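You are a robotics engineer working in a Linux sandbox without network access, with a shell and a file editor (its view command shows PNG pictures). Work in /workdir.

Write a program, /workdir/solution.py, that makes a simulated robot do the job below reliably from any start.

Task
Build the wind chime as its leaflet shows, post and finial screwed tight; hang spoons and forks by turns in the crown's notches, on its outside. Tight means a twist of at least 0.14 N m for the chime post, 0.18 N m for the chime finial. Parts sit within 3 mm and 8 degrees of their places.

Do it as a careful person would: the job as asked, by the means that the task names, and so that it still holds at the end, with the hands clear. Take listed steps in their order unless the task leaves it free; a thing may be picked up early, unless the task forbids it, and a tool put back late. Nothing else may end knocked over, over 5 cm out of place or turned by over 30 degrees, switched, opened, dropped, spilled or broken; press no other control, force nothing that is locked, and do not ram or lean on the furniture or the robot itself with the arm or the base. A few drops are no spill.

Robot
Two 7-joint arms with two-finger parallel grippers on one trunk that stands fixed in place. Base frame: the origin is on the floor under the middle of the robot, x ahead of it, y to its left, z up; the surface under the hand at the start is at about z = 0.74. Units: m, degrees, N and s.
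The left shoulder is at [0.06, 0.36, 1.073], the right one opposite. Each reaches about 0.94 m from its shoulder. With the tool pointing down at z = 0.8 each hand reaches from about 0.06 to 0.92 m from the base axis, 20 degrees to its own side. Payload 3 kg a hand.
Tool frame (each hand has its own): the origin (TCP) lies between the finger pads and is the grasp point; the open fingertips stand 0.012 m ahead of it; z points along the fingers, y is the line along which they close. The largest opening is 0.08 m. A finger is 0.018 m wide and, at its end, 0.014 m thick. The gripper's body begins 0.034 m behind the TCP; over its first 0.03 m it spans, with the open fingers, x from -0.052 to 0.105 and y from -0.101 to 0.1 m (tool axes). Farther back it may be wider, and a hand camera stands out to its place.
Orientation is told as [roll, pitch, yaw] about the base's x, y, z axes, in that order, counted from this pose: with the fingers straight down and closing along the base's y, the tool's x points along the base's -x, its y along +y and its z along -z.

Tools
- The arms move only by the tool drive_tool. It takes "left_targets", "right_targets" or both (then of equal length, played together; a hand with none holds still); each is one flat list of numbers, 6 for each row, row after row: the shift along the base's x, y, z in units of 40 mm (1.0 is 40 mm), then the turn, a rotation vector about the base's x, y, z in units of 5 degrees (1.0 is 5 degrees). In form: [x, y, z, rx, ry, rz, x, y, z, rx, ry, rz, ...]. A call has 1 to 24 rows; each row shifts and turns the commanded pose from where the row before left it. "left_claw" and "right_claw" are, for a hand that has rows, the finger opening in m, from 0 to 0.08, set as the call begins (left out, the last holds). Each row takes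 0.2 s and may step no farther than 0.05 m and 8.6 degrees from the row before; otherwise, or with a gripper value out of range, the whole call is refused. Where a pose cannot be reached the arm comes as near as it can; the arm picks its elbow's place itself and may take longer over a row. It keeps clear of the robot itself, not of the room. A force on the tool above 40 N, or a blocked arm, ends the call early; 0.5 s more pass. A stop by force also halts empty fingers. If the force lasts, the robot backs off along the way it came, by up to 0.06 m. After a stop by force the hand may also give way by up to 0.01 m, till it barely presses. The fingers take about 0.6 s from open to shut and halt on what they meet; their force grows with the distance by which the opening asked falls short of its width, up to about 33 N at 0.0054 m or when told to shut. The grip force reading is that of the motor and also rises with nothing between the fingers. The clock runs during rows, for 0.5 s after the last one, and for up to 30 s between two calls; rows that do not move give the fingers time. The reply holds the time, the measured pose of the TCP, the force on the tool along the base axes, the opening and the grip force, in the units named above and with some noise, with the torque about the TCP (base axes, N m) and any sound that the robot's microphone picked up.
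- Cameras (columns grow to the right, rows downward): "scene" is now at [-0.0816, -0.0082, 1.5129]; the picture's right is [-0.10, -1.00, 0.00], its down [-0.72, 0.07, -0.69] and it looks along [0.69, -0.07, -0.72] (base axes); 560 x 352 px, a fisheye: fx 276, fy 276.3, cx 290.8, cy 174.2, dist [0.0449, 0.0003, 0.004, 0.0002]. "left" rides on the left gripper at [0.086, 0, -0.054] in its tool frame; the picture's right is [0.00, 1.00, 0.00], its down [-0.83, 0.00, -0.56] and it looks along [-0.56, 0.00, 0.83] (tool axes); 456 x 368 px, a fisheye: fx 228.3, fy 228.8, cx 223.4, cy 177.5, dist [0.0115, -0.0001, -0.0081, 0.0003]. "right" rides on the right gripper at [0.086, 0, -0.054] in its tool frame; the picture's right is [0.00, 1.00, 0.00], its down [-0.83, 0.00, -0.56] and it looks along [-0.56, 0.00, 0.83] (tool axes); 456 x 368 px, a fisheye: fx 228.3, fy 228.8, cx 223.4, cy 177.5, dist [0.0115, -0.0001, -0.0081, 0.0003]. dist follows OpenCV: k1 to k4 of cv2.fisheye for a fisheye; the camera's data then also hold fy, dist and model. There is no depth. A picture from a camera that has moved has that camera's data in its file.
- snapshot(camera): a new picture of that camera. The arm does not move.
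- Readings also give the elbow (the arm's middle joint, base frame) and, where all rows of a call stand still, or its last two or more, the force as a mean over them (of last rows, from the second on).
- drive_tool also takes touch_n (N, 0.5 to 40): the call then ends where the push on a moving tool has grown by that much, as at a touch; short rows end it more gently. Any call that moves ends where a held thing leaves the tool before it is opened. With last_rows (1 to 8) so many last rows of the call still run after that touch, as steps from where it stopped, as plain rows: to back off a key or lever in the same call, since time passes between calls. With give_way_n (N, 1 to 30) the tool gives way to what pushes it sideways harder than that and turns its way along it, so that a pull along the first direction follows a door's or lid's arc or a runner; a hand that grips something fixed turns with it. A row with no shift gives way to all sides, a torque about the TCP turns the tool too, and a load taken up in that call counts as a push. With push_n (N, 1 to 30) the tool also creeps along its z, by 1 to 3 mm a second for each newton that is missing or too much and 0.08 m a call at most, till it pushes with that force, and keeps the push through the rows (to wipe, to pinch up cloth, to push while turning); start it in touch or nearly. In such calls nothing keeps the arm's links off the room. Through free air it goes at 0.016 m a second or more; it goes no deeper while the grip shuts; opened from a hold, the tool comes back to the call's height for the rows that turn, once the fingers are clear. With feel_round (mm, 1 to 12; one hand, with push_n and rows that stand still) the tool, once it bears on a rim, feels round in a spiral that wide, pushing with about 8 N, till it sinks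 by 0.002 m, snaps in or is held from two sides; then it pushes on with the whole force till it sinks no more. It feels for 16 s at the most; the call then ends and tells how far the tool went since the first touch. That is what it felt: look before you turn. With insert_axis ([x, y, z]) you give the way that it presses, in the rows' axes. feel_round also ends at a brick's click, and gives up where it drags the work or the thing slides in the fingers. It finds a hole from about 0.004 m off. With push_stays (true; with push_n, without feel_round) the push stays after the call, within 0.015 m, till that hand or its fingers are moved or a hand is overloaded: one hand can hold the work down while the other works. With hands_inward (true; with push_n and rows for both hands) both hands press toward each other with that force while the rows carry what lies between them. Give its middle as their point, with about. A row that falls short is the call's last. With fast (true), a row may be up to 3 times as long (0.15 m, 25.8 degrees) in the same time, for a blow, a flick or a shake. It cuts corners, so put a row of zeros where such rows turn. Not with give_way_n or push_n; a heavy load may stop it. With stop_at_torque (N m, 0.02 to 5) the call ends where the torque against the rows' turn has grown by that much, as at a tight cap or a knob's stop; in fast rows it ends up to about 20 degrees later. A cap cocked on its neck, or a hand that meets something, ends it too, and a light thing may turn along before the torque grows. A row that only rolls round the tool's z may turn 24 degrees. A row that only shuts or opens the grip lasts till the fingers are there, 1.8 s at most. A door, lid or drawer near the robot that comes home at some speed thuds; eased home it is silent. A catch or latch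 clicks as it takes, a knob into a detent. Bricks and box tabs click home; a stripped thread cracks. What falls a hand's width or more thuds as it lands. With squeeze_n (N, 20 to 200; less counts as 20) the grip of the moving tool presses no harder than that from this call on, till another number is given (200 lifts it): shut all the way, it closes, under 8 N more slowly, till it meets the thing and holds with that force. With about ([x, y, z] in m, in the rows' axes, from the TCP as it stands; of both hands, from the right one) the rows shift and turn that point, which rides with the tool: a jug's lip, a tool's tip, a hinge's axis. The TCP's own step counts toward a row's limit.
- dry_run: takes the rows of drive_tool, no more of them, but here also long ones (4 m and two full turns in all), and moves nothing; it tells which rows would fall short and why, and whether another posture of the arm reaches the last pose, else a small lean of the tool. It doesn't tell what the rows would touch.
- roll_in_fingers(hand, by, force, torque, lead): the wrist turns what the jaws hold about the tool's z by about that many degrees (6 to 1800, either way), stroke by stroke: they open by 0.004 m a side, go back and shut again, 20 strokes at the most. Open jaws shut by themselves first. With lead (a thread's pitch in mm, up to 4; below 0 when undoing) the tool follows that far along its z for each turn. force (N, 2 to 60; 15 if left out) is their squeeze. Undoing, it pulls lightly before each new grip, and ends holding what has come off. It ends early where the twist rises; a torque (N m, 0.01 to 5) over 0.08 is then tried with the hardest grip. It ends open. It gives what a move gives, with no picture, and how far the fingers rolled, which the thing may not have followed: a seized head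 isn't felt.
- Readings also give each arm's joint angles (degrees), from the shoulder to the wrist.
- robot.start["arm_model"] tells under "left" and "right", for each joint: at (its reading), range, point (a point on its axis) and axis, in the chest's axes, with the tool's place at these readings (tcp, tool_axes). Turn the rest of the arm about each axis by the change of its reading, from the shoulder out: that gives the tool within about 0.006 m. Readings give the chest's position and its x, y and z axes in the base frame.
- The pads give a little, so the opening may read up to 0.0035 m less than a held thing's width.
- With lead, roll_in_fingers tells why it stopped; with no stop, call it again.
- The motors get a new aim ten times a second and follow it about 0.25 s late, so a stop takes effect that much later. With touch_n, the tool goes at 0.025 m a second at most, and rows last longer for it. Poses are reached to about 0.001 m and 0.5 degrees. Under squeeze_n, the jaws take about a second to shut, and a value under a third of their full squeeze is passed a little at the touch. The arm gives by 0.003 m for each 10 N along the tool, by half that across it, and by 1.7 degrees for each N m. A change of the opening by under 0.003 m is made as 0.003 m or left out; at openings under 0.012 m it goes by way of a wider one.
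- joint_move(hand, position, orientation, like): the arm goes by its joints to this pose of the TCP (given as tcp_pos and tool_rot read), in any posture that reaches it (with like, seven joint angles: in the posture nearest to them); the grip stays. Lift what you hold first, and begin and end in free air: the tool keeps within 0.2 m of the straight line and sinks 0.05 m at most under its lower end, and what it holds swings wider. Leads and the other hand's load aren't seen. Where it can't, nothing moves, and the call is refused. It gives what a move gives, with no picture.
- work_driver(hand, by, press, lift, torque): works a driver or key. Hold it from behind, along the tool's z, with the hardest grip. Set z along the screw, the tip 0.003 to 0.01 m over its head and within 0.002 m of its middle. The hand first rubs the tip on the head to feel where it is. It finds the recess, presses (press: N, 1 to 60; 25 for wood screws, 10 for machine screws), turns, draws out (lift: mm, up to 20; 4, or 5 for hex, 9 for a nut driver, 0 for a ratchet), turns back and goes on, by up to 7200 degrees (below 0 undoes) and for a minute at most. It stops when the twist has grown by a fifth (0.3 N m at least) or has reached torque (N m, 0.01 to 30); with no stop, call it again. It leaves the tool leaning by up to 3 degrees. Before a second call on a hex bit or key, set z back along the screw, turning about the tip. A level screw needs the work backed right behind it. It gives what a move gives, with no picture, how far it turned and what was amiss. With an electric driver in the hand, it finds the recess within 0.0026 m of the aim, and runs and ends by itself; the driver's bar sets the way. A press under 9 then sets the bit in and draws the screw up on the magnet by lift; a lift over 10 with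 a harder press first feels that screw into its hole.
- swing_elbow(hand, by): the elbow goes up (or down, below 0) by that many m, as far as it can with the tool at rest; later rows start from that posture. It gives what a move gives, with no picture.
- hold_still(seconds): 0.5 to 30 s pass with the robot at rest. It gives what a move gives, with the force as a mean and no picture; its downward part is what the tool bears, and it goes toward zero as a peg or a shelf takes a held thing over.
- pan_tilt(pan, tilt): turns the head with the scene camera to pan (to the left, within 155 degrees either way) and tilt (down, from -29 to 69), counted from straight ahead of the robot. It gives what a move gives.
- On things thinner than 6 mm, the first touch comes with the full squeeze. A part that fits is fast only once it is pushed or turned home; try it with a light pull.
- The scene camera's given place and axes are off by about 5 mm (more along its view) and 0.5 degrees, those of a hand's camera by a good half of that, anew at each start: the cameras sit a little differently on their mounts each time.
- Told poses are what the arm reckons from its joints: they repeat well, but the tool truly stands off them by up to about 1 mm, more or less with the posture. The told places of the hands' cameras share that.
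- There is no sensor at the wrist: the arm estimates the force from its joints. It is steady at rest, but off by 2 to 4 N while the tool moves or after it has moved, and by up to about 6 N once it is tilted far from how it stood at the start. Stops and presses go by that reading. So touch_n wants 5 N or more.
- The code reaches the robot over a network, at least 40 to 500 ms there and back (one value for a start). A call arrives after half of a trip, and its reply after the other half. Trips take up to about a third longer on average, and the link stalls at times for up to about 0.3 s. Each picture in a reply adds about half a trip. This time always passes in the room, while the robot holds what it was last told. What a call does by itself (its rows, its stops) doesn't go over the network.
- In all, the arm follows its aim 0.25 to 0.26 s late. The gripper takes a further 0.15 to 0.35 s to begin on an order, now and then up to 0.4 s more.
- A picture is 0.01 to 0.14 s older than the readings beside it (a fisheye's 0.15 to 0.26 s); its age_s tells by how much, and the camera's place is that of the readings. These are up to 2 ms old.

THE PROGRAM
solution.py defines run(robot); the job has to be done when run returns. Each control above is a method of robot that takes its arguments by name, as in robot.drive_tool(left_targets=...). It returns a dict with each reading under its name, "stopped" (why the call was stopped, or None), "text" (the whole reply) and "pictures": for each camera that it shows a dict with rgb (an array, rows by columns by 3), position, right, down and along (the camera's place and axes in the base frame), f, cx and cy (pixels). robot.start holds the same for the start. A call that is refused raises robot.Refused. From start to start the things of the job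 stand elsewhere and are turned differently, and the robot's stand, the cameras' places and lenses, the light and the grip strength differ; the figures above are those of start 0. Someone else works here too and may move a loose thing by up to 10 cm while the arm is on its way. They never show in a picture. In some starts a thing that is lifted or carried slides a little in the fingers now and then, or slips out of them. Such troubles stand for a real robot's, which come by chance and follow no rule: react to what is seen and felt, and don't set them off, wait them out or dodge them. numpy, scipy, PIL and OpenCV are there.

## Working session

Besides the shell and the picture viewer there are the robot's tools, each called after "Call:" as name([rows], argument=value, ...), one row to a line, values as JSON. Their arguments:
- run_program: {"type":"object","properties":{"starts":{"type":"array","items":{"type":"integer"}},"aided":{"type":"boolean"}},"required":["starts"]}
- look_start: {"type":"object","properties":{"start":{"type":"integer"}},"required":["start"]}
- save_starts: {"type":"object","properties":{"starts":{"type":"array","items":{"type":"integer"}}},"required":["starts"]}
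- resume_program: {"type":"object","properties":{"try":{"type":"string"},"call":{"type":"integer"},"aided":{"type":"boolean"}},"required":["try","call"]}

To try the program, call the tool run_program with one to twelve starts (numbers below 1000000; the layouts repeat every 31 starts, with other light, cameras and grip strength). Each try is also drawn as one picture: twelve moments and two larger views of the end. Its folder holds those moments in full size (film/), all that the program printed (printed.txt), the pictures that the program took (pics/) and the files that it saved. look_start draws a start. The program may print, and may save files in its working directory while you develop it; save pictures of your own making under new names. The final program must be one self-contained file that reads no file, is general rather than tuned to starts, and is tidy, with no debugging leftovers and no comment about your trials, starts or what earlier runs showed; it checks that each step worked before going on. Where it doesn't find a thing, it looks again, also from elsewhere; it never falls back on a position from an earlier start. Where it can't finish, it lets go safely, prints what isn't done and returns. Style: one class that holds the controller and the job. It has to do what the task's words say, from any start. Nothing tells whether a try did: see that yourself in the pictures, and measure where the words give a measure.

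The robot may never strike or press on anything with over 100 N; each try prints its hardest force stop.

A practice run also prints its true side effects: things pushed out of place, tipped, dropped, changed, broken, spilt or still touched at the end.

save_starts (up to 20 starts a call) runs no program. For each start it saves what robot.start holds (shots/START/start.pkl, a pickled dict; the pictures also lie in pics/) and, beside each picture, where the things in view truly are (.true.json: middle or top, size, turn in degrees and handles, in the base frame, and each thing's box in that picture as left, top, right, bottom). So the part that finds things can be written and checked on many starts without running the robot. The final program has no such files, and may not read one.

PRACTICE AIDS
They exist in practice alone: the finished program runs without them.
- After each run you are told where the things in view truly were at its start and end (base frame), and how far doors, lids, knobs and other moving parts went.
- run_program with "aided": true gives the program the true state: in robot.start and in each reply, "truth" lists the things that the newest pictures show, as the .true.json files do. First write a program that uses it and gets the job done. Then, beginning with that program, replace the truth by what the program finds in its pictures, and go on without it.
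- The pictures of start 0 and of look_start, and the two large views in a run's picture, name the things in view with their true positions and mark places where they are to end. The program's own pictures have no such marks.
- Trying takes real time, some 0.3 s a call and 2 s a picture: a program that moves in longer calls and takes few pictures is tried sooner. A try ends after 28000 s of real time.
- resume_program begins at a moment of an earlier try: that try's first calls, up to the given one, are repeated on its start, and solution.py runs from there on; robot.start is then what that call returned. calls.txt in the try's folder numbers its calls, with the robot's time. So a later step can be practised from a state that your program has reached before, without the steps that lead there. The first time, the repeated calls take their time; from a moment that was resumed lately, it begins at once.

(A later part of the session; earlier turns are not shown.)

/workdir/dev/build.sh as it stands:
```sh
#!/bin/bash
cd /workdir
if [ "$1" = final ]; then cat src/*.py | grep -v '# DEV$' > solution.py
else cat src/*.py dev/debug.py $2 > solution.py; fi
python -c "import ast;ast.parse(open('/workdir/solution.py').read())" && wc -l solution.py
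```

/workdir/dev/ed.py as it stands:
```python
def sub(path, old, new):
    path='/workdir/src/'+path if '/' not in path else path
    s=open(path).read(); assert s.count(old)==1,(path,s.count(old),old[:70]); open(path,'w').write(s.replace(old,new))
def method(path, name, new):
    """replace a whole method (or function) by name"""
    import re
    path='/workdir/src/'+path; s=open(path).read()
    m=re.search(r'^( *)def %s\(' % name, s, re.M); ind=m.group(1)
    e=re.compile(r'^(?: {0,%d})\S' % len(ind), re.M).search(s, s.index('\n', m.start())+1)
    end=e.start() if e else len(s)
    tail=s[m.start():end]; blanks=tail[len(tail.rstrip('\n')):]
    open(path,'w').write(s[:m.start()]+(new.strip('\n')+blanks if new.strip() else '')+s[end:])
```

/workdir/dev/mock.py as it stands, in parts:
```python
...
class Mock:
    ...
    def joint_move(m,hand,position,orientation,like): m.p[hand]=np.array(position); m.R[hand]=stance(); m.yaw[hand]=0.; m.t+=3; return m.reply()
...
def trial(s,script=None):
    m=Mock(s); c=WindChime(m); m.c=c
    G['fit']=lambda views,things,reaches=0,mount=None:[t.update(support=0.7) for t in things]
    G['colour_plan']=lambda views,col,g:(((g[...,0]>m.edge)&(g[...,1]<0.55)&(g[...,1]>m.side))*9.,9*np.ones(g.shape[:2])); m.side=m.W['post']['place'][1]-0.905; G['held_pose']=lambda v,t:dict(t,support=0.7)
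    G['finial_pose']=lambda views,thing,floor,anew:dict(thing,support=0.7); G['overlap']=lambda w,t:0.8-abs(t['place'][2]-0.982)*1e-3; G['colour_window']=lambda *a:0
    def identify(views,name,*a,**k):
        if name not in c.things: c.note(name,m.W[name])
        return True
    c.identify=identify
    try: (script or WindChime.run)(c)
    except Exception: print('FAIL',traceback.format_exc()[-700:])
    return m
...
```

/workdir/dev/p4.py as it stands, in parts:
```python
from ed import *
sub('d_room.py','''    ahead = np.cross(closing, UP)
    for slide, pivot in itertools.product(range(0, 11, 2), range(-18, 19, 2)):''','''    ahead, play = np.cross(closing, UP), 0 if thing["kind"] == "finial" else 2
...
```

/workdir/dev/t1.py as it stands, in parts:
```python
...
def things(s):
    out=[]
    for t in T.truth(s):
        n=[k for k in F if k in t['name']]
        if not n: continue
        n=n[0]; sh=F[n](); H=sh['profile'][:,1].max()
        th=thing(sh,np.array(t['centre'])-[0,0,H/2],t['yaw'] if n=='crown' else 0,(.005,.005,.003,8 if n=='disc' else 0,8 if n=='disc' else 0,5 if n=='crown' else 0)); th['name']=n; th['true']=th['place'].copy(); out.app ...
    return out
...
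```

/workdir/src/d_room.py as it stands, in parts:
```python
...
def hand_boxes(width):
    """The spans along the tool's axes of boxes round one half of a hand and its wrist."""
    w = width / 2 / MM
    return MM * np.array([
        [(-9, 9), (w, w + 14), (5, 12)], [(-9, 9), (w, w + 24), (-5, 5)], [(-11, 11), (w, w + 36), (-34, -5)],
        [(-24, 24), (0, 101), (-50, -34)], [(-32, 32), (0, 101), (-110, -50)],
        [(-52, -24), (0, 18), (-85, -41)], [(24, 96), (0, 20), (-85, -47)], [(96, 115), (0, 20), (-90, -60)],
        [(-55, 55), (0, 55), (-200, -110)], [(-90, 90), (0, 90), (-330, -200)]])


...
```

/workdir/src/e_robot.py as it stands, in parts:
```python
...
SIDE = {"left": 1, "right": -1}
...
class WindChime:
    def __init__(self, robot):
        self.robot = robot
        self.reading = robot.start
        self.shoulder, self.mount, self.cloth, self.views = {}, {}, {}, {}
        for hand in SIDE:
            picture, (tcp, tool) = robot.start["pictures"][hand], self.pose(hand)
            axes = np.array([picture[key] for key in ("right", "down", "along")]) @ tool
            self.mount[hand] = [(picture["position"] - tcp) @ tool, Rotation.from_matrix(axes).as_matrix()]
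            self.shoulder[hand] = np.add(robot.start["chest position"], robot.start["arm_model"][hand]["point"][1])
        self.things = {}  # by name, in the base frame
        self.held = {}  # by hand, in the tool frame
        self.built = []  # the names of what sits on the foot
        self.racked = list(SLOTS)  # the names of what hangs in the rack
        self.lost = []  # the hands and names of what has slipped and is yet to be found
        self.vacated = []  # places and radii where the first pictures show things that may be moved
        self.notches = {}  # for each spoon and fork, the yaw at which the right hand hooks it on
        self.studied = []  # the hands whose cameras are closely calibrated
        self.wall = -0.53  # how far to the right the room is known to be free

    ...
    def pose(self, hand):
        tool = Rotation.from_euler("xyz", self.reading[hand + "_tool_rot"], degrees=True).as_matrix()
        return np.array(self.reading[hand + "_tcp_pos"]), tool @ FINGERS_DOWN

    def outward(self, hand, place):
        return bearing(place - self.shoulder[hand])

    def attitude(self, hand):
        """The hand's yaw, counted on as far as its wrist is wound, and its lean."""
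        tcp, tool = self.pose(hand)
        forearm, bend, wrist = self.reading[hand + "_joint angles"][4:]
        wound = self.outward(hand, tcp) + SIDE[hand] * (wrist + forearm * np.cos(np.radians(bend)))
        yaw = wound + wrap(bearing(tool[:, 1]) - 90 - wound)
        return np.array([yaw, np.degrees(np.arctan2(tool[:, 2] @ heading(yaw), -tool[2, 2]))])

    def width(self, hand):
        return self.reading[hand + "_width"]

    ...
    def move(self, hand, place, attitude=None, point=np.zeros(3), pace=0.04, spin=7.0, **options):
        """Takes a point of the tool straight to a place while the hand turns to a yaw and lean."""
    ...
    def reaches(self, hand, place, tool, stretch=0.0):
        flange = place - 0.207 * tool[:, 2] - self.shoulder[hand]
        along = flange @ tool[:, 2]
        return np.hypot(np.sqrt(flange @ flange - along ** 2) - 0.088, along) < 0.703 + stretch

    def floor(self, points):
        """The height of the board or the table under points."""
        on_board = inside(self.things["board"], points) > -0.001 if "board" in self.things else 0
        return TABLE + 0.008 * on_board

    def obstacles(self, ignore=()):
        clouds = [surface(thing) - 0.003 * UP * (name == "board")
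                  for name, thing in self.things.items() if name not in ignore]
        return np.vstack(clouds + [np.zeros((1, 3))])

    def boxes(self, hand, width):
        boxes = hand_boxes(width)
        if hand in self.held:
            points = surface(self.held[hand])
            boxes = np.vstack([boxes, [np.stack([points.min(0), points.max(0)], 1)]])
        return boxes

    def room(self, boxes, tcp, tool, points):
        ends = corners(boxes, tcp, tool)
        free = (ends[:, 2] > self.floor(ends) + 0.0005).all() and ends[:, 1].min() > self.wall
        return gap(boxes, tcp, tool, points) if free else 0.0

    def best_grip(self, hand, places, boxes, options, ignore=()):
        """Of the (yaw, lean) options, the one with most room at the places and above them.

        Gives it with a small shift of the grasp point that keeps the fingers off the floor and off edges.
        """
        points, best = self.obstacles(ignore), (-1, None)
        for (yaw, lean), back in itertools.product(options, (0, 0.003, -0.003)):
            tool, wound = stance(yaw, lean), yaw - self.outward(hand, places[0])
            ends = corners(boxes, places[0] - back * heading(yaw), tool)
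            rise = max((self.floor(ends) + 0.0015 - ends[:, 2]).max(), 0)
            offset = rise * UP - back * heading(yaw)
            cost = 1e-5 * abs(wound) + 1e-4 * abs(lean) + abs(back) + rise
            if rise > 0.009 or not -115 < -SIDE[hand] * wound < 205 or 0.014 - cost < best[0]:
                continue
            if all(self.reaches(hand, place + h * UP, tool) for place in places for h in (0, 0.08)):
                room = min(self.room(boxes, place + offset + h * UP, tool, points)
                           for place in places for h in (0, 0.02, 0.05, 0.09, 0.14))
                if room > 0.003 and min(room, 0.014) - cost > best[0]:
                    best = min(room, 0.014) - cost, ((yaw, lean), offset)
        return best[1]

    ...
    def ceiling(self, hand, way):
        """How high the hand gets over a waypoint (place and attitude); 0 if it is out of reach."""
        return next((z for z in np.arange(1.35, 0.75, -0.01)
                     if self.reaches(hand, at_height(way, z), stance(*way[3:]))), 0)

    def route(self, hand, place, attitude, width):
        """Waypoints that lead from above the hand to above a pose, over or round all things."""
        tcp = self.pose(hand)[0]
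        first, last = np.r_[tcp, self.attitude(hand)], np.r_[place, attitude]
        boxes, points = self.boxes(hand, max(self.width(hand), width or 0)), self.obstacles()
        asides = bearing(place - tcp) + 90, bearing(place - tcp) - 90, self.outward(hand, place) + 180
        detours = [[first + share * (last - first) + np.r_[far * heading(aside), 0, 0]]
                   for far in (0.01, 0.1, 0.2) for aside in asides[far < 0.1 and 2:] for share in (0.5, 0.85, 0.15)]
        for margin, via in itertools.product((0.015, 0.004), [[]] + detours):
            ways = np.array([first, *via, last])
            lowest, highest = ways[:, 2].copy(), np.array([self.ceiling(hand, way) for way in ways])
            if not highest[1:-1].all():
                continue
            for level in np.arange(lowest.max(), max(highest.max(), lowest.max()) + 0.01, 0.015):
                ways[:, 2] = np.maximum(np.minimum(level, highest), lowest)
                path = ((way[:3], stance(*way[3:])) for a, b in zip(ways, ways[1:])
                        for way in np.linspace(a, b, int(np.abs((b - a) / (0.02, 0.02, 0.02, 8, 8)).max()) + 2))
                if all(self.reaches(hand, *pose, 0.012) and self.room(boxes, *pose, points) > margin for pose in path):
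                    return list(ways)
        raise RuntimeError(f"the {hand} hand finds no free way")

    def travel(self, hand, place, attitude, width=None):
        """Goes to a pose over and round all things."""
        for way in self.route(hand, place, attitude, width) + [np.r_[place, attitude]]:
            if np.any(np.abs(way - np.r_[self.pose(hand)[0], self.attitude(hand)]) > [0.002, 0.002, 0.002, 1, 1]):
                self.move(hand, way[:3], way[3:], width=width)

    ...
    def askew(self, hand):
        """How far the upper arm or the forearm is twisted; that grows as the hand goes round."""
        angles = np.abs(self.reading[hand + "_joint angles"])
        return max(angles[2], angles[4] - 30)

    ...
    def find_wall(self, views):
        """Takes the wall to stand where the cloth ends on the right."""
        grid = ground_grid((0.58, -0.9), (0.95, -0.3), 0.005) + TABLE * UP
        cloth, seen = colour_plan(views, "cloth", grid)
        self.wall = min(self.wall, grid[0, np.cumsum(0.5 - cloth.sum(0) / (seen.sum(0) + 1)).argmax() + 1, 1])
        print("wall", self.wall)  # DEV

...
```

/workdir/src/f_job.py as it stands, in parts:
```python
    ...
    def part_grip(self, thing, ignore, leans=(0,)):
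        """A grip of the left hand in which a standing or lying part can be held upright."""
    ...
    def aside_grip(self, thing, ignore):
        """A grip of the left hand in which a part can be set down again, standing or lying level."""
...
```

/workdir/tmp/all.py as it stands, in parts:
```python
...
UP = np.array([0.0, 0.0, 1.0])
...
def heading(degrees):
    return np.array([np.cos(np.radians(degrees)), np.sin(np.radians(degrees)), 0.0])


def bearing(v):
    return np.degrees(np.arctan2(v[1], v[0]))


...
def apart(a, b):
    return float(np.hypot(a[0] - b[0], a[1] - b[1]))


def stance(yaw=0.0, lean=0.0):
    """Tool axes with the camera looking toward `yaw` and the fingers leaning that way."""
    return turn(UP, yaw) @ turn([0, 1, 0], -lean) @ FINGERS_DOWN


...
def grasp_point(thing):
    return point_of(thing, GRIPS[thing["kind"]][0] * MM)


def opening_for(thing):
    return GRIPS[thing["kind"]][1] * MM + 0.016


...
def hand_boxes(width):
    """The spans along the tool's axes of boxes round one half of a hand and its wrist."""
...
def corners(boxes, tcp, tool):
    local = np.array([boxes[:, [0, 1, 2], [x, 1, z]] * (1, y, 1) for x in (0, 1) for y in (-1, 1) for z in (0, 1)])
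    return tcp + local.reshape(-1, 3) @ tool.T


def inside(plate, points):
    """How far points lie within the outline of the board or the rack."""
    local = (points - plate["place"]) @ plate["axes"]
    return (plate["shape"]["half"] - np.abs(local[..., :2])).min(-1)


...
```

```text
    ~~~~~~~~~^^^^^^^^^
  File "/workdir/tmp/all.py", line 812, in park
    ways = [[0.5, 0.3 * side, 1.15]] * (self.askew(hand) > 50) + [[0.5, 0.34 * side, 1.07], place]
           ~~~~~~~~~~~~~~~~~~~~~~~~~~^~~~~~~~~~~~~~~~~~~~~~~~~
TypeError: can't multiply sequence by non-int of type 'numpy.bool'


8 t2 n2 cpu0  FAIL 5, in trial
    try: (script or WindChime.run)(c)
         ~~~~~~~~~~~~~~~~~~~~~~~~~^^^
  File "/workdir/tmp/all.py", line 1567, in run
    while steps and self.attempt(*steps[0][1:]):
                    ~~~~~~~~~~~~^^^^^^^^^^^^^^^
  File "/workdir/tmp/all.py", line 1554, in attempt
    step(*arguments)
    ~~~~^^^^^^^^^^^^
  File "/workdir/tmp/all.py", line 948, in survey
    self.park("right")
    ~~~~~~~~~^^^^^^^^^
  File "/workdir/tmp/all.py", line 812, in park
    ways = [[0.5, 0.3 * side, 1.15]] * (self.askew(hand) > 50) + [[0.5, 0.34 * side, 1.07], place]
           ~~~~~~~~~~~~~~~~~~~~~~~~~~^~~~~~~~~~~~~~~~~~~~~~~~~
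TypeError: can't multiply sequence by non-int of type 'numpy.bool'


9 t3 n2 cpu0  FAIL 5, in trial
    try: (script or WindChime.run)(c)
         ~~~~~~~~~~~~~~~~~~~~~~~~~^^^
  File "/workdir/tmp/all.py", line 1567, in run
    while steps and self.attempt(*steps[0][1:]):
                    ~~~~~~~~~~~~^^^^^^^^^^^^^^^
  File "/workdir/tmp/all.py", line 1554, in attempt
    step(*arguments)
    ~~~~^^^^^^^^^^^^
  File "/workdir/tmp/all.py", line 948, in survey
    self.park("right")
    ~~~~~~~~~^^^^^^^^^
  File "/workdir/tmp/all.py", line 812, in park
    ways = [[0.5, 0.3 * side, 1.15]] * (self.askew(hand) > 50) + [[0.5, 0.34 * side, 1.07], place]
           ~~~~~~~~~~~~~~~~~~~~~~~~~~^~~~~~~~~~~~~~~~~~~~~~~~~
TypeError: can't multiply sequence by non-int of type 'numpy.bool'


10 t3 n2 cpu0  FAIL 5, in trial
    try: (script or WindChime.run)(c)
         ~~~~~~~~~~~~~~~~~~~~~~~~~^^^
  File "/workdir/tmp/all.py", line 1567, in run
    while steps and self.attempt(*steps[0][1:]):
                    ~~~~~~~~~~~~^^^^^^^^^^^^^^^
  File "/workdir/tmp/all.py", line 1554, in attempt
    step(*arguments)
    ~~~~^^^^^^^^^^^^
  File "/workdir/tmp/all.py", line 948, in survey
    self.park("right")
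    ~~~~~~~~~^^^^^^^^^
  File "/workdir/tmp/all.py", line 812, in park
    ways = [[0.5, 0.3 * side, 1.15]] * (self.askew(hand) > 50) + [[0.5, 0.34 * side, 1.07], place]
           ~~~~~~~~~~~~~~~~~~~~~~~~~~^~~~~~~~~~~~~~~~~~~~~~~~~
TypeError: can't multiply sequence by non-int of type 'numpy.bool'


11 t3 n2 cpu0  FAIL 5, in trial
    try: (script or WindChime.run)(c)
         ~~~~~~~~~~~~~~~~~~~~~~~~~^^^
  File "/workdir/tmp/all.py", line 1567, in run
    while steps and self.attempt(*steps[0][1:]):
                    ~~~~~~~~~~~~^^^^^^^^^^^^^^^
  File "/workdir/tmp/all.py", line 1554, in attempt
    step(*arguments)
    ~~~~^^^^^^^^^^^^
  File "/workdir/tmp/all.py", line 948, in survey
    self.park("right")
    ~~~~~~~~~^^^^^^^^^
  File "/workdir/tmp/all.py", line 812, in park
    ways = [[0.5, 0.3 * side, 1.15]] * (self.askew(hand) > 50) + [[0.5, 0.34 * side, 1.07], place]
           ~~~~~~~~~~~~~~~~~~~~~~~~~~^~~~~~~~~~~~~~~~~~~~~~~~~
TypeError: can't multiply sequence by non-int of type 'numpy.bool'


12 t2 n2 cpu0  FAIL 5, in trial
    try: (script or WindChime.run)(c)
         ~~~~~~~~~~~~~~~~~~~~~~~~~^^^
  File "/workdir/tmp/all.py", line 1567, in run
    while steps and self.attempt(*steps[0][1:]):
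                    ~~~~~~~~~~~~^^^^^^^^^^^^^^^
  File "/workdir/tmp/all.py", line 1554, in attempt
    step(*arguments)
    ~~~~^^^^^^^^^^^^
  File "/workdir/tmp/all.py", line 948, in survey
    self.park("right")
    ~~~~~~~~~^^^^^^^^^
  File "/workdir/tmp/all.py", line 812, in park
    ways = [[0.5, 0.3 * side, 1.15]] * (self.askew(hand) > 50) + [[0.5, 0.34 * side, 1.07], place]
           ~~~~~~~~~~~~~~~~~~~~~~~~~~^~~~~~~~~~~~~~~~~~~~~~~~~
TypeError: can't multiply sequence by non-int of type 'numpy.bool'


13 t3 n2 cpu0  FAIL 5, in trial
    try: (script or WindChime.run)(c)
         ~~~~~~~~~~~~~~~~~~~~~~~~~^^^
  File "/workdir/tmp/all.py", line 1567, in run
    while steps and self.attempt(*steps[0][1:]):
                    ~~~~~~~~~~~~^^^^^^^^^^^^^^^
  File "/workdir/tmp/all.py", line 1554, in attempt
    step(*arguments)
    ~~~~^^^^^^^^^^^^
  File "/workdir/tmp/all.py", line 948, in survey
    self.park("right")
    ~~~~~~~~~^^^^^^^^^
  File "/workdir/tmp/all.py", line 812, in park
    ways = [[0.5, 0.3 * side, 1.15]] * (self.askew(hand) > 50) + [[0.5, 0.34 * side, 1.07], place]
           ~~~~~~~~~~~~~~~~~~~~~~~~~~^~~~~~~~~~~~~~~~~~~~~~~~~
TypeError: can't multiply sequence by non-int of type 'numpy.bool'


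14 t3 n2 cpu0  FAIL 5, in trial
    try: (script or WindChime.run)(c)
         ~~~~~~~~~~~~~~~~~~~~~~~~~^^^
  File "/workdir/tmp/all.py", line 1567, in run
    while steps and self.attempt(*steps[0][1:]):
                    ~~~~~~~~~~~~^^^^^^^^^^^^^^^
  File "/workdir/tmp/all.py", line 1554, in attempt
    step(*arguments)
    ~~~~^^^^^^^^^^^^
  File "/workdir/tmp/all.py", line 948, in survey
    self.park("right")
    ~~~~~~~~~^^^^^^^^^
  File "/workdir/tmp/all.py", line 812, in park
    ways = [[0.5, 0.3 * side, 1.15]] * (self.askew(hand) > 50) + [[0.5, 0.34 * side, 1.07], place]
           ~~~~~~~~~~~~~~~~~~~~~~~~~~^~~~~~~~~~~~~~~~~~~~~~~~~
TypeError: can't multiply sequence by non-int of type 'numpy.bool'


15 t3 n2 cpu0  FAIL 5, in trial
    try: (script or WindChime.run)(c)
         ~~~~~~~~~~~~~~~~~~~~~~~~~^^^
  File "/workdir/tmp/all.py", line 1567, in run
    while steps and self.attempt(*steps[0][1:]):
                    ~~~~~~~~~~~~^^^^^^^^^^^^^^^
  File "/workdir/tmp/all.py", line 1554, in attempt
    step(*arguments)
    ~~~~^^^^^^^^^^^^
  File "/workdir/tmp/all.py", line 948, in survey
    self.park("right")
    ~~~~~~~~~^^^^^^^^^
  File "/workdir/tmp/all.py", line 812, in park
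    ways = [[0.5, 0.3 * side, 1.15]] * (self.askew(hand) > 50) + [[0.5, 0.34 * side, 1.07], place]
           ~~~~~~~~~~~~~~~~~~~~~~~~~~^~~~~~~~~~~~~~~~~~~~~~~~~
TypeError: can't multiply sequence by non-int of type 'numpy.bool'


16 t2 n2 cpu0  FAIL 5, in trial
    try: (script or WindChime.run)(c)
         ~~~~~~~~~~~~~~~~~~~~~~~~~^^^
  File "/workdir/tmp/all.py", line 1567, in run
    while steps and self.attempt(*steps[0][1:]):
                    ~~~~~~~~~~~~^^^^^^^^^^^^^^^
  File "/workdir/tmp/all.py", line 1554, in attempt
    step(*arguments)
    ~~~~^^^^^^^^^^^^
  File "/workdir/tmp/all.py", line 948, in survey
    self.park("right")
    ~~~~~~~~~^^^^^^^^^
  File "/workdir/tmp/all.py", line 812, in park
    ways = [[0.5, 0.3 * side, 1.15]] * (self.askew(hand) > 50) + [[0.5, 0.34 * side, 1.07], place]
           ~~~~~~~~~~~~~~~~~~~~~~~~~~^~~~~~~~~~~~~~~~~~~~~~~~~
TypeError: can't multiply sequence by non-int of type 'numpy.bool'


17 t3 n2 cpu0  FAIL 5, in trial
    try: (script or WindChime.run)(c)
         ~~~~~~~~~~~~~~~~~~~~~~~~~^^^
  File "/workdir/tmp/all.py", line 1567, in run
    while steps and self.attempt(*steps[0][1:]):
                    ~~~~~~~~~~~~^^^^^^^^^^^^^^^
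  File "/workdir/tmp/all.py", line 1554, in attempt
    step(*arguments)
    ~~~~^^^^^^^^^^^^
  File "/workdir/tmp/all.py", line 948, in survey
    self.park("right")
    ~~~~~~~~~^^^^^^^^^
  File "/workdir/tmp/all.py", line 812, in park
    ways = [[0.5, 0.3 * side, 1.15]] * (self.askew(hand) > 50) + [[0.5, 0.34 * side, 1.07], place]
           ~~~~~~~~~~~~~~~~~~~~~~~~~~^~~~~~~~~~~~~~~~~~~~~~~~~
TypeError: can't multiply sequence by non-int of type 'numpy.bool'


18 t3 n2 cpu0  FAIL 5, in trial
    try: (script or WindChime.run)(c)
         ~~~~~~~~~~~~~~~~~~~~~~~~~^^^
  File "/workdir/tmp/all.py", line 1567, in run
    while steps and self.attempt(*steps[0][1:]):
                    ~~~~~~~~~~~~^^^^^^^^^^^^^^^
  File "/workdir/tmp/all.py", line 1554, in attempt
    step(*arguments)
    ~~~~^^^^^^^^^^^^
  File "/workdir/tmp/all.py", line 948, in survey
    self.park("right")
    ~~~~~~~~~^^^^^^^^^
  File "/workdir/tmp/all.py", line 812, in park
    ways = [[0.5, 0.3 * side, 1.15]] * (self.askew(hand) > 50) + [[0.5, 0.34 * side, 1.07], place]
           ~~~~~~~~~~~~~~~~~~~~~~~~~~^~~~~~~~~~~~~~~~~~~~~~~~~
TypeError: can't multiply sequence by non-int of type 'numpy.bool'


19 t2 n2 cpu0  FAIL 5, in trial
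    try: (script or WindChime.run)(c)
         ~~~~~~~~~~~~~~~~~~~~~~~~~^^^
  File "/workdir/tmp/all.py", line 1567, in run
    while steps and self.attempt(*steps[0][1:]):
                    ~~~~~~~~~~~~^^^^^^^^^^^^^^^
  File "/workdir/tmp/all.py", line 1554, in attempt
    step(*arguments)
    ~~~~^^^^^^^^^^^^
  File "/workdir/tmp/all.py", line 948, in survey
    self.park("right")
    ~~~~~~~~~^^^^^^^^^
  File "/workdir/tmp/all.py", line 812, in park
    ways = [[0.5, 0.3 * side, 1.15]] * (self.askew(hand) > 50) + [[0.5, 0.34 * side, 1.07], place]
           ~~~~~~~~~~~~~~~~~~~~~~~~~~^~~~~~~~~~~~~~~~~~~~~~~~~
TypeError: can't multiply sequence by non-int of type 'numpy.bool'


20 t3 n2 cpu0  FAIL 5, in trial
    try: (script or WindChime.run)(c)
         ~~~~~~~~~~~~~~~~~~~~~~~~~^^^
  File "/workdir/tmp/all.py", line 1567, in run
    while steps and self.attempt(*steps[0][1:]):
                    ~~~~~~~~~~~~^^^^^^^^^^^^^^^
  File "/workdir/tmp/all.py", line 1554, in attempt
    step(*arguments)
    ~~~~^^^^^^^^^^^^
  File "/workdir/tmp/all.py", line 948, in survey
    self.park("right")
    ~~~~~~~~~^^^^^^^^^
  File "/workdir/tmp/all.py", line 812, in park
    ways = [[0.5, 0.3 * side, 1.15]] * (self.askew(hand) > 50) + [[0.5, 0.34 * side, 1.07], place]
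           ~~~~~~~~~~~~~~~~~~~~~~~~~~^~~~~~~~~~~~~~~~~~~~~~~~~
TypeError: can't multiply sequence by non-int of type 'numpy.bool'


21 t2 n2 cpu0  FAIL 5, in trial
    try: (script or WindChime.run)(c)
         ~~~~~~~~~~~~~~~~~~~~~~~~~^^^
  File "/workdir/tmp/all.py", line 1567, in run
    while steps and self.attempt(*steps[0][1:]):
                    ~~~~~~~~~~~~^^^^^^^^^^^^^^^
  File "/workdir/tmp/all.py", line 1554, in attempt
    step(*arguments)
    ~~~~^^^^^^^^^^^^
  File "/workdir/tmp/all.py", line 948, in survey
    self.park("right")
    ~~~~~~~~~^^^^^^^^^
  File "/workdir/tmp/all.py", line 812, in park
    ways = [[0.5, 0.3 * side, 1.15]] * (self.askew(hand) > 50) + [[0.5, 0.34 * side, 1.07], place]
           ~~~~~~~~~~~~~~~~~~~~~~~~~~^~~~~~~~~~~~~~~~~~~~~~~~~
TypeError: can't multiply sequence by non-int of type 'numpy.bool'


22 t3 n2 cpu0  FAIL 5, in trial
    try: (script or WindChime.run)(c)
         ~~~~~~~~~~~~~~~~~~~~~~~~~^^^
  File "/workdir/tmp/all.py", line 1567, in run
    while steps and self.attempt(*steps[0][1:]):
                    ~~~~~~~~~~~~^^^^^^^^^^^^^^^
  File "/workdir/tmp/all.py", line 1554, in attempt
    step(*arguments)
    ~~~~^^^^^^^^^^^^
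  File "/workdir/tmp/all.py", line 948, in survey
    self.park("right")
    ~~~~~~~~~^^^^^^^^^
  File "/workdir/tmp/all.py", line 812, in park
    ways = [[0.5, 0.3 * side, 1.15]] * (self.askew(hand) > 50) + [[0.5, 0.34 * side, 1.07], place]
           ~~~~~~~~~~~~~~~~~~~~~~~~~~^~~~~~~~~~~~~~~~~~~~~~~~~
TypeError: can't multiply sequence by non-int of type 'numpy.bool'


23 t3 n2 cpu0  FAIL 5, in trial
    try: (script or WindChime.run)(c)
         ~~~~~~~~~~~~~~~~~~~~~~~~~^^^
  File "/workdir/tmp/all.py", line 1567, in run
    while steps and self.attempt(*steps[0][1:]):
                    ~~~~~~~~~~~~^^^^^^^^^^^^^^^
  File "/workdir/tmp/all.py", line 1554, in attempt
    step(*arguments)
    ~~~~^^^^^^^^^^^^
  File "/workdir/tmp/all.py", line 948, in survey
    self.park("right")
    ~~~~~~~~~^^^^^^^^^
  File "/workdir/tmp/all.py", line 812, in park
    ways = [[0.5, 0.3 * side, 1.15]] * (self.askew(hand) > 50) + [[0.5, 0.34 * side, 1.07], place]
           ~~~~~~~~~~~~~~~~~~~~~~~~~~^~~~~~~~~~~~~~~~~~~~~~~~~
TypeError: can't multiply sequence by non-int of type 'numpy.bool'


24 t3 n2 cpu0  FAIL 5, in trial
    try: (script or WindChime.run)(c)
         ~~~~~~~~~~~~~~~~~~~~~~~~~^^^
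  File "/workdir/tmp/all.py", line 1567, in run
    while steps and self.attempt(*steps[0][1:]):
                    ~~~~~~~~~~~~^^^^^^^^^^^^^^^
  File "/workdir/tmp/all.py", line 1554, in attempt
    step(*arguments)
    ~~~~^^^^^^^^^^^^
  File "/workdir/tmp/all.py", line 948, in survey
    self.park("right")
    ~~~~~~~~~^^^^^^^^^
  File "/workdir/tmp/all.py", line 812, in park
    ways = [[0.5, 0.3 * side, 1.15]] * (self.askew(hand) > 50) + [[0.5, 0.34 * side, 1.07], place]
           ~~~~~~~~~~~~~~~~~~~~~~~~~~^~~~~~~~~~~~~~~~~~~~~~~~~
TypeError: can't multiply sequence by non-int of type 'numpy.bool'


25 t2 n2 cpu0  FAIL 5, in trial
    try: (script or WindChime.run)(c)
         ~~~~~~~~~~~~~~~~~~~~~~~~~^^^
  File "/workdir/tmp/all.py", line 1567, in run
    while steps and self.attempt(*steps[0][1:]):
                    ~~~~~~~~~~~~^^^^^^^^^^^^^^^
  File "/workdir/tmp/all.py", line 1554, in attempt
    step(*arguments)
    ~~~~^^^^^^^^^^^^
  File "/workdir/tmp/all.py", line 948, in survey
    self.park("right")
    ~~~~~~~~~^^^^^^^^^
  File "/workdir/tmp/all.py", line 812, in park
    ways = [[0.5, 0.3 * side, 1.15]] * (self.askew(hand) > 50) + [[0.5, 0.34 * side, 1.07], place]
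           ~~~~~~~~~~~~~~~~~~~~~~~~~~^~~~~~~~~~~~~~~~~~~~~~~~~
TypeError: can't multiply sequence by non-int of type 'numpy.bool'


26 t3 n2 cpu0  FAIL 5, in trial
    try: (script or WindChime.run)(c)
         ~~~~~~~~~~~~~~~~~~~~~~~~~^^^
  File "/workdir/tmp/all.py", line 1567, in run
    while steps and self.attempt(*steps[0][1:]):
                    ~~~~~~~~~~~~^^^^^^^^^^^^^^^
  File "/workdir/tmp/all.py", line 1554, in attempt
    step(*arguments)
    ~~~~^^^^^^^^^^^^
  File "/workdir/tmp/all.py", line 948, in survey
    self.park("right")
    ~~~~~~~~~^^^^^^^^^
  File "/workdir/tmp/all.py", line 812, in park
    ways = [[0.5, 0.3 * side, 1.15]] * (self.askew(hand) > 50) + [[0.5, 0.34 * side, 1.07], place]
           ~~~~~~~~~~~~~~~~~~~~~~~~~~^~~~~~~~~~~~~~~~~~~~~~~~~
TypeError: can't multiply sequence by non-int of type 'numpy.bool'


27 t2 n2 cpu0  FAIL 5, in trial
    try: (script or WindChime.run)(c)
         ~~~~~~~~~~~~~~~~~~~~~~~~~^^^
  File "/workdir/tmp/all.py", line 1567, in run
    while steps and self.attempt(*steps[0][1:]):
                    ~~~~~~~~~~~~^^^^^^^^^^^^^^^
  File "/workdir/tmp/all.py", line 1554, in attempt
    step(*arguments)
    ~~~~^^^^^^^^^^^^
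  File "/workdir/tmp/all.py", line 948, in survey
    self.park("right")
    ~~~~~~~~~^^^^^^^^^
  File "/workdir/tmp/all.py", line 812, in park
    ways = [[0.5, 0.3 * side, 1.15]] * (self.askew(hand) > 50) + [[0.5, 0.34 * side, 1.07], place]
           ~~~~~~~~~~~~~~~~~~~~~~~~~~^~~~~~~~~~~~~~~~~~~~~~~~~
TypeError: can't multiply sequence by non-int of type 'numpy.bool'


28 t3 n2 cpu0  FAIL 5, in trial
    try: (script or WindChime.run)(c)
         ~~~~~~~~~~~~~~~~~~~~~~~~~^^^
  File "/workdir/tmp/all.py", line 1567, in run
    while steps and self.attempt(*steps[0][1:]):
                    ~~~~~~~~~~~~^^^^^^^^^^^^^^^
  File "/workdir/tmp/all.py", line 1554, in attempt
    step(*arguments)
    ~~~~^^^^^^^^^^^^
  File "/workdir/tmp/all.py", line 948, in survey
    self.park("right")
    ~~~~~~~~~^^^^^^^^^
  File "/workdir/tmp/all.py", line 812, in park
    ways = [[0.5, 0.3 * side, 1.15]] * (self.askew(hand) > 50) + [[0.5, 0.34 * side, 1.07], place]
           ~~~~~~~~~~~~~~~~~~~~~~~~~~^~~~~~~~~~~~~~~~~~~~~~~~~
TypeError: can't multiply sequence by non-int of type 'numpy.bool'


29 t3 n2 cpu0  FAIL 5, in trial
    try: (script or WindChime.run)(c)
         ~~~~~~~~~~~~~~~~~~~~~~~~~^^^
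  File "/workdir/tmp/all.py", line 1567, in run
    while steps and self.attempt(*steps[0][1:]):
                    ~~~~~~~~~~~~^^^^^^^^^^^^^^^
  File "/workdir/tmp/all.py", line 1554, in attempt
    step(*arguments)
    ~~~~^^^^^^^^^^^^
  File "/workdir/tmp/all.py", line 948, in survey
    self.park("right")
    ~~~~~~~~~^^^^^^^^^
  File "/workdir/tmp/all.py", line 812, in park
    ways = [[0.5, 0.3 * side, 1.15]] * (self.askew(hand) > 50) + [[0.5, 0.34 * side, 1.07], place]
           ~~~~~~~~~~~~~~~~~~~~~~~~~~^~~~~~~~~~~~~~~~~~~~~~~~~
TypeError: can't multiply sequence by non-int of type 'numpy.bool'


30 t2 n2 cpu0  FAIL 5, in trial
    try: (script or WindChime.run)(c)
         ~~~~~~~~~~~~~~~~~~~~~~~~~^^^
  File "/workdir/tmp/all.py", line 1567, in run
    while steps and self.attempt(*steps[0][1:]):
                    ~~~~~~~~~~~~^^^^^^^^^^^^^^^
  File "/workdir/tmp/all.py", line 1554, in attempt
    step(*arguments)
    ~~~~^^^^^^^^^^^^
  File "/workdir/tmp/all.py", line 948, in survey
    self.park("right")
    ~~~~~~~~~^^^^^^^^^
  File "/workdir/tmp/all.py", line 812, in park
    ways = [[0.5, 0.3 * side, 1.15]] * (self.askew(hand) > 50) + [[0.5, 0.34 * side, 1.07], place]
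           ~~~~~~~~~~~~~~~~~~~~~~~~~~^~~~~~~~~~~~~~~~~~~~~~~~~
TypeError: can't multiply sequence by non-int of type 'numpy.bool'
```

```bash
cd /workdir/dev && cat > p7.py <<'EOF'
from ed import *
method('e_robot.py','park','''
    def park(self, hand):
        """Takes an empty hand out of the way; it goes the last bit by its joints, to get the elbow over the arm."""
        side = SIDE[hand]
        places = [[0.42, max(0.45 * side, self.wall + 0.115), 1.05]]
        if hand in self.held or np.linalg.norm(self.pose(hand)[0] - places[0]) < 0.02:
            return
        self.travel(hand, np.array([0.5, 0.34 * side, 1.07]), (0, 0))
        if self.askew(hand) > 50:
            places.insert(0, [0.5, 0.3 * side, 1.15])
            self.move(hand, np.array(places[0]))
        for place in places:
            wound = -side * self.outward(hand, place)
            self.reading = self.robot.joint_move(hand=hand, position=place, orientation=[0, 0, 0],
                                                 like=[wound, -30, 0, 150, 0, 60, wound])
''')
EOF
python p7.py; sed -i "s/traceback.format_exc()\[-700:\]/' | '.join(traceback.format_exc().strip().split('\\\\n')[-4:])[-260:]/" mock.py; cat > mall.sh <<'EOF'
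#!/bin/bash
cd /workdir/dev; python mock.py -kTrouble 0 | cut -c1-400 | tee ../tmp/m0.txt | grep -q FAIL && { cat ../tmp/m0.txt; exit; }
(python mock.py -kTrouble $(seq 1 15) > ../tmp/m1.txt 2>&1 &  python mock.py -kTrouble $(seq 16 30) > ../tmp/m2.txt 2>&1; wait)
cat ../tmp/m[012].txt | grep -v '^$' > ../tmp/m.txt; grep -c . ../tmp/m.txt; head -1 ../tmp/m.txt | cut -c1-100; grep -v '^[0-9]* t[0-9]* n[0-9]* cpu[0-9]* *$' ../tmp/m.txt | cut -c1-240 | head -8
EOF
chmod +x mall.sh; ./mall.sh
```

```text
31
0 t960 n331 cpu2 Trouble: the spoon 1 could not be grasped Trouble: the spoon 1 could not be grasped
0 t960 n331 cpu2 Trouble: the spoon 1 could not be grasped Trouble: the spoon 1 could not be grasped Trouble: the spoon 1 could not be grasped Trouble: the spoon 1 could not be grasped Not done: hang spoon 1, hang spoon 2, hang spoon 3, han
1 t965 n329 cpu2 Trouble: the spoon 1 could not be grasped Trouble: the spoon 1 could not be grasped Trouble: the spoon 1 could not be grasped Trouble: the spoon 1 could not be grasped Not done: hang spoon 1, hang spoon 2, hang spoon 3, han
2 t980 n337 cpu2 Trouble: the spoon 1 could not be grasped Trouble: the spoon 1 could not be grasped Trouble: the spoon 1 could not be grasped Trouble: the spoon 1 could not be grasped Not done: hang spoon 1, hang spoon 2, hang spoon 3, han
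3 t968 n331 cpu2 Trouble: the spoon 1 could not be grasped Trouble: the spoon 1 could not be grasped Trouble: the spoon 1 could not be grasped Trouble: the spoon 1 could not be grasped Not done: hang spoon 1, hang spoon 2, hang spoon 3, han
4 t955 n326 cpu2 Trouble: the spoon 1 could not be grasped Trouble: the spoon 1 could not be grasped Trouble: the spoon 1 could not be grasped Trouble: the spoon 1 could not be grasped Not done: hang spoon 1, hang spoon 2, hang spoon 3, han
5 t954 n328 cpu3 Trouble: the spoon 1 could not be grasped Trouble: the spoon 1 could not be grasped Trouble: the spoon 1 could not be grasped Trouble: the spoon 1 could not be grasped Not done: hang spoon 1, hang spoon 2, hang spoon 3, han
6 t963 n333 cpu3 Trouble: the spoon 1 could not be grasped Trouble: the spoon 1 could not be grasped Trouble: the spoon 1 could not be grasped Trouble: the spoon 1 could not be grasped Not done: hang spoon 1, hang spoon 2, hang spoon 3, han
7 t976 n335 cpu3 Trouble: the spoon 1 could not be grasped Trouble: the spoon 1 could not be grasped Trouble: the spoon 1 could not be grasped Trouble: the spoon 1 could not be grasped Not done: hang spoon 1, hang spoon 2, hang spoon 3, han
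```

```bash
cd /workdir/dev && python mock.py -v 0 | grep -v '^$' | grep -A8 'wall\|seat crown' | cut -c1-150 | tail -12; sed -n '/^def slab/,/^def block/p' ../src/c_shapes.py | head -3; python - <<'EOF'
from mock import *
import io,contextlib
with contextlib.redirect_stdout(io.StringIO()): m=trial(0)
c=m.c; t=c.things['spoon 1']; print(c.wall,t['place'],c.held.keys())
for lean in (0,4,8,12):
    tool=stance(bearing(t['axes'][:,0]),lean); print(lean,c.reaches('right',grasp_point(t)+0.08*UP,tool),[round(c.room(hand_boxes(0.03),grasp_point(t)+h*UP,tool,c.obstacles(['spoon 1'])),4) for h in (0,0.02)])
EOF
```

```text
  held [0. 0. 0.] [0. 0. 0.] 0.7
  tip [ 0.608 -0.08   0.74 ] 0.7
  held [0. 0. 0.] [0. 0. 0.] 0.7
  peck 0 0 0 [ 0.  0. -6.] [0, 0, 0] False
  peck 0.0115 0 0 [  0.    0.  -17.5] [0, 0, 0] False
--
  seat crown [0. 0. 0.] [0.7, 0.7, 0.7, 0.7, 0.7, 0.7, 0.7, 0.7, 0.7, 0.7, 0.7, 0.7, 0.7, 0.7, 0.7]
Trouble: the spoon 1 could not be grasped
Trouble: the spoon 1 could not be grasped
Trouble: the spoon 1 could not be grasped
Trouble: the spoon 1 could not be grasped
Not done: hang spoon 1, hang spoon 2, hang spoon 3, hang spoon 4, hang fork 1, hang fork 2, hang fork 3, hang fork 4, take the hand clear
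def slab(corners, origin, first, second, thickness):
    """The edges of a flat polygon of some thickness: two ends and two face normals each."""
    first, second = np.array(first, float), np.array(second, float)
-0.6899999999999998 [ 0.6937 -0.2971  0.9   ] dict_keys([])
0 True [0.001, 0.0144]
4 True [0.0009, 0.0143]
8 True [0.0009, 0.0141]
12 True [0.0008, 0.0139]
```

```bash
cd /workdir/dev && cat > p8.py <<'EOF'
from ed import *
sub('d_room.py','''        [(-9, 9), (w, w + 14), (5, 12)], [(-9, 9), (w, w + 24), (-5, 5)], [(-11, 11), (w, w + 36), (-34, -5)],
''','''        [(-9, 9), (w, w + 14), (5, 12)], [(-9, 9), (w, w + 24), (-5, 5)],
        [(-11, 11), (w, w + 30), (-12, -5)], [(-11, 11), (w, w + 36), (-34, -12)],
''')
EOF
python p8.py; ./mall.sh
```

```text
31
0 t1262 n449 cpu2  
11 t24 n11 cpu0 Trouble: the right hand finds no free way Trouble: the right hand finds no free way Trouble: the right hand finds no free way Trouble: the right hand finds no free way Not done: find the parts, place the foot, screw on the p
13 t1070 n378 cpu24 Trouble: the right hand finds no free way Trouble: the right hand finds no free way Trouble: the right hand finds no free way Trouble: the right hand finds no free way Not done: hang spoon 4, hang fork 1, hang fork 2, ha
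14 t760 n280 cpu3 Trouble: the finial could not be grasped Trouble: the finial could not be grasped Trouble: the finial could not be grasped Trouble: the finial could not be grasped Not done: screw on the finial, find the notches, hang spoo
22 t768 n280 cpu2 Trouble: the finial could not be grasped Trouble: the finial could not be grasped Trouble: the finial could not be grasped Trouble: the finial could not be grasped Not done: screw on the finial, find the notches, hang spoo
29 t24 n11 cpu0 Trouble: the right hand finds no free way Trouble: the right hand finds no free way Trouble: the right hand finds no free way Trouble: the right hand finds no free way Not done: find the parts, place the foot, screw on the p
```

```bash
cd /workdir/dev && cat > t33.py <<'EOF'
from mock import *
import io,contextlib
old=WindChime.route
def route(self,hand,place,att,width):
    try: return old(self,hand,place,att,width)
    except RuntimeError:
        print('NOWAY',hand,self.pose(hand)[0],self.attitude(hand).round(),place,np.round(att),self.wall,list(self.held),self.reaches(hand,*self.pose(hand)),self.room(self.boxes(hand,width or self.width(hand)),*self.pose(hand),self.obstacles()),file=sys.stderr); sys.exit()
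WindChime.route=route
with contextlib.redirect_stdout(io.StringIO()): m=trial(int(sys.argv[1]))
c=m.c; t=c.things['finial']; print(t['place'],t['axes'][:,2],c.things['foot']['place'],c.part_grip(t,['finial']),c.aside_grip(t,['finial']),m.W['finial']['place'],m.W['finial']['axes'][:,2])
EOF
for s in 11 29 13 14 22; do python t33.py $s; done
```

```text
[0.604  0.1587 0.7581] [-0.     -0.8746 -0.4848] [ 0.648 -0.028  0.74 ] None None [0.604  0.1587 0.7581] [-0.     -0.8746 -0.4848]
[0.564  0.0937 0.7581] [ 0.     -0.8746 -0.4848] [ 0.612 -0.052  0.74 ] None None [0.564  0.0937 0.7581] [ 0.     -0.8746 -0.4848]NOWAY right [ 0.259  -0.5952  1.08  ] [0. 0.] [ 0.5  -0.34  1.07] [0 0] -0.53 [] True 0.0
NOWAY right [ 0.256  -0.5974  1.08  ] [0. 0.] [ 0.5  -0.34  1.07] [0 0] -0.53 [] True 0.0
NOWAY right [ 0.6429 -0.3067  0.95  ] [14.  0.] [0.6473 0.1497 0.9727] [225.   0.] -0.5399999999999997 ['right'] True 0.012144631550468432
```

```bash
cd /workdir/dev && cat > t34.py <<'EOF'
from mock import *
for s in (14,22):
    m=Mock(s); c=WindChime(m); c.things=dict(m.W); t=c.things['finial']
    print(s,'in board',inside(c.things['board'],t['place']).round(3),sorted((round(apart(t['place'],o['place']),3),n) for n,o in c.things.items())[1:3],c.aside_grip(t,['finial']))
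    b=hand_boxes(opening_for(t)); P=c.obstacles(['finial'])
    for k in (0,1):
        yaw=bearing(t['axes'][:,2])+180*k; o=[]
        for lean in range(-36,25,12):
            tool=stance(yaw,lean); e=corners(b,grasp_point(t),tool); rise=max((c.floor(e)+0.0015-e[:,2]).max(),0)
            o.append((lean,round(rise*1e3,1),round(1e3*c.room(b,grasp_point(t)+rise*UP,tool,P),1)))
        print(yaw,*o)
EOF
python t34.py | sed 's/np.float64//g' | cut -c1-220
```

```text
14 in board -0.015 [(0.054, 'bead 2'), (0.111, 'dome')] (((89.99999999999997), 0), array([0.    , 0.    , 0.0087]))
-90.00000000000003 (-36, (11.7), 7.9) (-24, (11.3), 7.9) (-12, (10.3), 7.5) (0, (8.7), 7.5) (12, (10.3), 8.0) (24, (11.3), 7.6)
89.99999999999997 (-36, (11.7), 7.5) (-24, (11.3), 7.6) (-12, (10.3), 8.0) (0, (8.7), 7.5) (12, (10.3), 7.5) (24, (11.3), 7.9)
22 in board -0.017 [(0.111, 'dome'), (0.18, 'board')] None
-89.99999999999993 (-36, (11.7), 5.9) (-24, (11.3), 6.0) (-12, (10.3), 6.4) (0, (8.7), 5.5) (12, (10.3), 6.0) (24, (11.3), 6.8)
90.00000000000007 (-36, (11.7), 6.0) (-24, (11.3), 6.8) (-12, (10.3), 6.0) (0, (8.7), 5.5) (12, (10.3), 6.4) (24, (11.3), 6.0)
```

```bash
cd /workdir/dev && cat > t35.py <<'EOF'
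from mock import *
import io,contextlib
old=WindChime.route
def route(self,hand,place,att,width):
    try: return old(self,hand,place,att,width)
    except RuntimeError:
        global C; C=(self,place,att); raise KeyError
WindChime.route=route
with contextlib.redirect_stdout(io.StringIO()): m=trial(13)
c,place,att=C; hand='right'; B=c.boxes(hand,0.014); P=c.obstacles()
print('foot',c.things['foot']['place'],'room last',c.room(B,place,stance(*att),P),'ceil',c.ceiling(hand,np.r_[place,att]),apart(c.things['foot']['place'],c.shoulder[hand]),c.notches['spoon 4'])
for d in np.arange(0,0.2,0.025):
    p=place-d*heading(c.outward(hand,place)); print(round(d,3),round(c.ceiling(hand,np.r_[p,att]),2),round(c.room(B,p,stance(*att),P),3),end=' | ')
EOF
python t35.py
```

```text
foot [0.596 0.056 0.74 ] room last 0.022099999999999974 ceil 0.9999999999999998 0.6784283827118601 225.0
0.0 1.0 0.022 | 0.025 1.09 0.0 | 0.05 1.15 0.0 | 0.075 1.2 0.0 | 0.1 1.24 0.0 | 0.125 1.28 0.0 | 0.15 1.31 0.0 | 0.175 1.34 0.003 | 
```

```bash
cd /workdir/dev && cat > p9.py <<'EOF'
from ed import *
E='e_robot.py'
sub(E,'''        asides = bearing(place - tcp) + 90, bearing(place - tcp) - 90, self.outward(hand, place) + 180
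        detours = [[first + share * (last - first) + np.r_[far * heading(aside), 0, 0]]
                   for far in (0.01, 0.1, 0.2) for aside in asides[far < 0.1 and 2:] for share in (0.5, 0.85, 0.15)]
''','''        detours = [[first + share * (last - first) + np.r_[far * heading(bearing(place - tcp) + aside), 0, 0]]
                   for far in (0.08, 0.18) for aside in range(0, 360, 45) for share in (0.5, 0.9, 0.1)]
        detours.sort(key=lambda via: apart(via[0], first) + apart(via[0], last))
''')
sub(E,'''        self.wall = -0.53  # how''','''        self.wall = min(self.pose("right")[0][1] - 0.11, -0.53)  # how''')
sub(E,'''        self.wall = min(self.wall, grid[0, np.cumsum(0.5 - cloth.sum(0) / (seen.sum(0) + 1)).argmax() + 1, 1])''','''        self.wall = min(grid[0, np.cumsum(0.5 - cloth.sum(0) / (seen.sum(0) + 1)).argmax() + 1, 1], -0.53)''')
sub(E,'rise > 0.009 or','rise > 0.0095 or')
EOF
python p9.py; ./mall.sh; sort -t'u' -k2 -n ../tmp/m.txt | tail -2 | cut -c1-40
```

```text
31
0 t1262 n449 cpu2  
13 t1297 n465 cpu8 [('wrist', 'right', 135), ('wrist', 'right', 135)] 
14 t760 n280 cpu3 Trouble: the finial could not be grasped Trouble: the finial could not be grasped Trouble: the finial could not be grasped Trouble: the finial could not be grasped Not done: screw on the finial, find the notches, hang spoo
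22 t768 n280 cpu2 Trouble: the finial could not be grasped Trouble: the finial could not be grasped Trouble: the finial could not be grasped Trouble: the finial could not be grasped Not done: screw on the finial, find the notches, hang spoo
18 t1299 n461 cpu8  
20 t1331 n479 cpu8  
```

```bash
cd /workdir && dev/build.sh dev
```

```text
1636 solution.py
```

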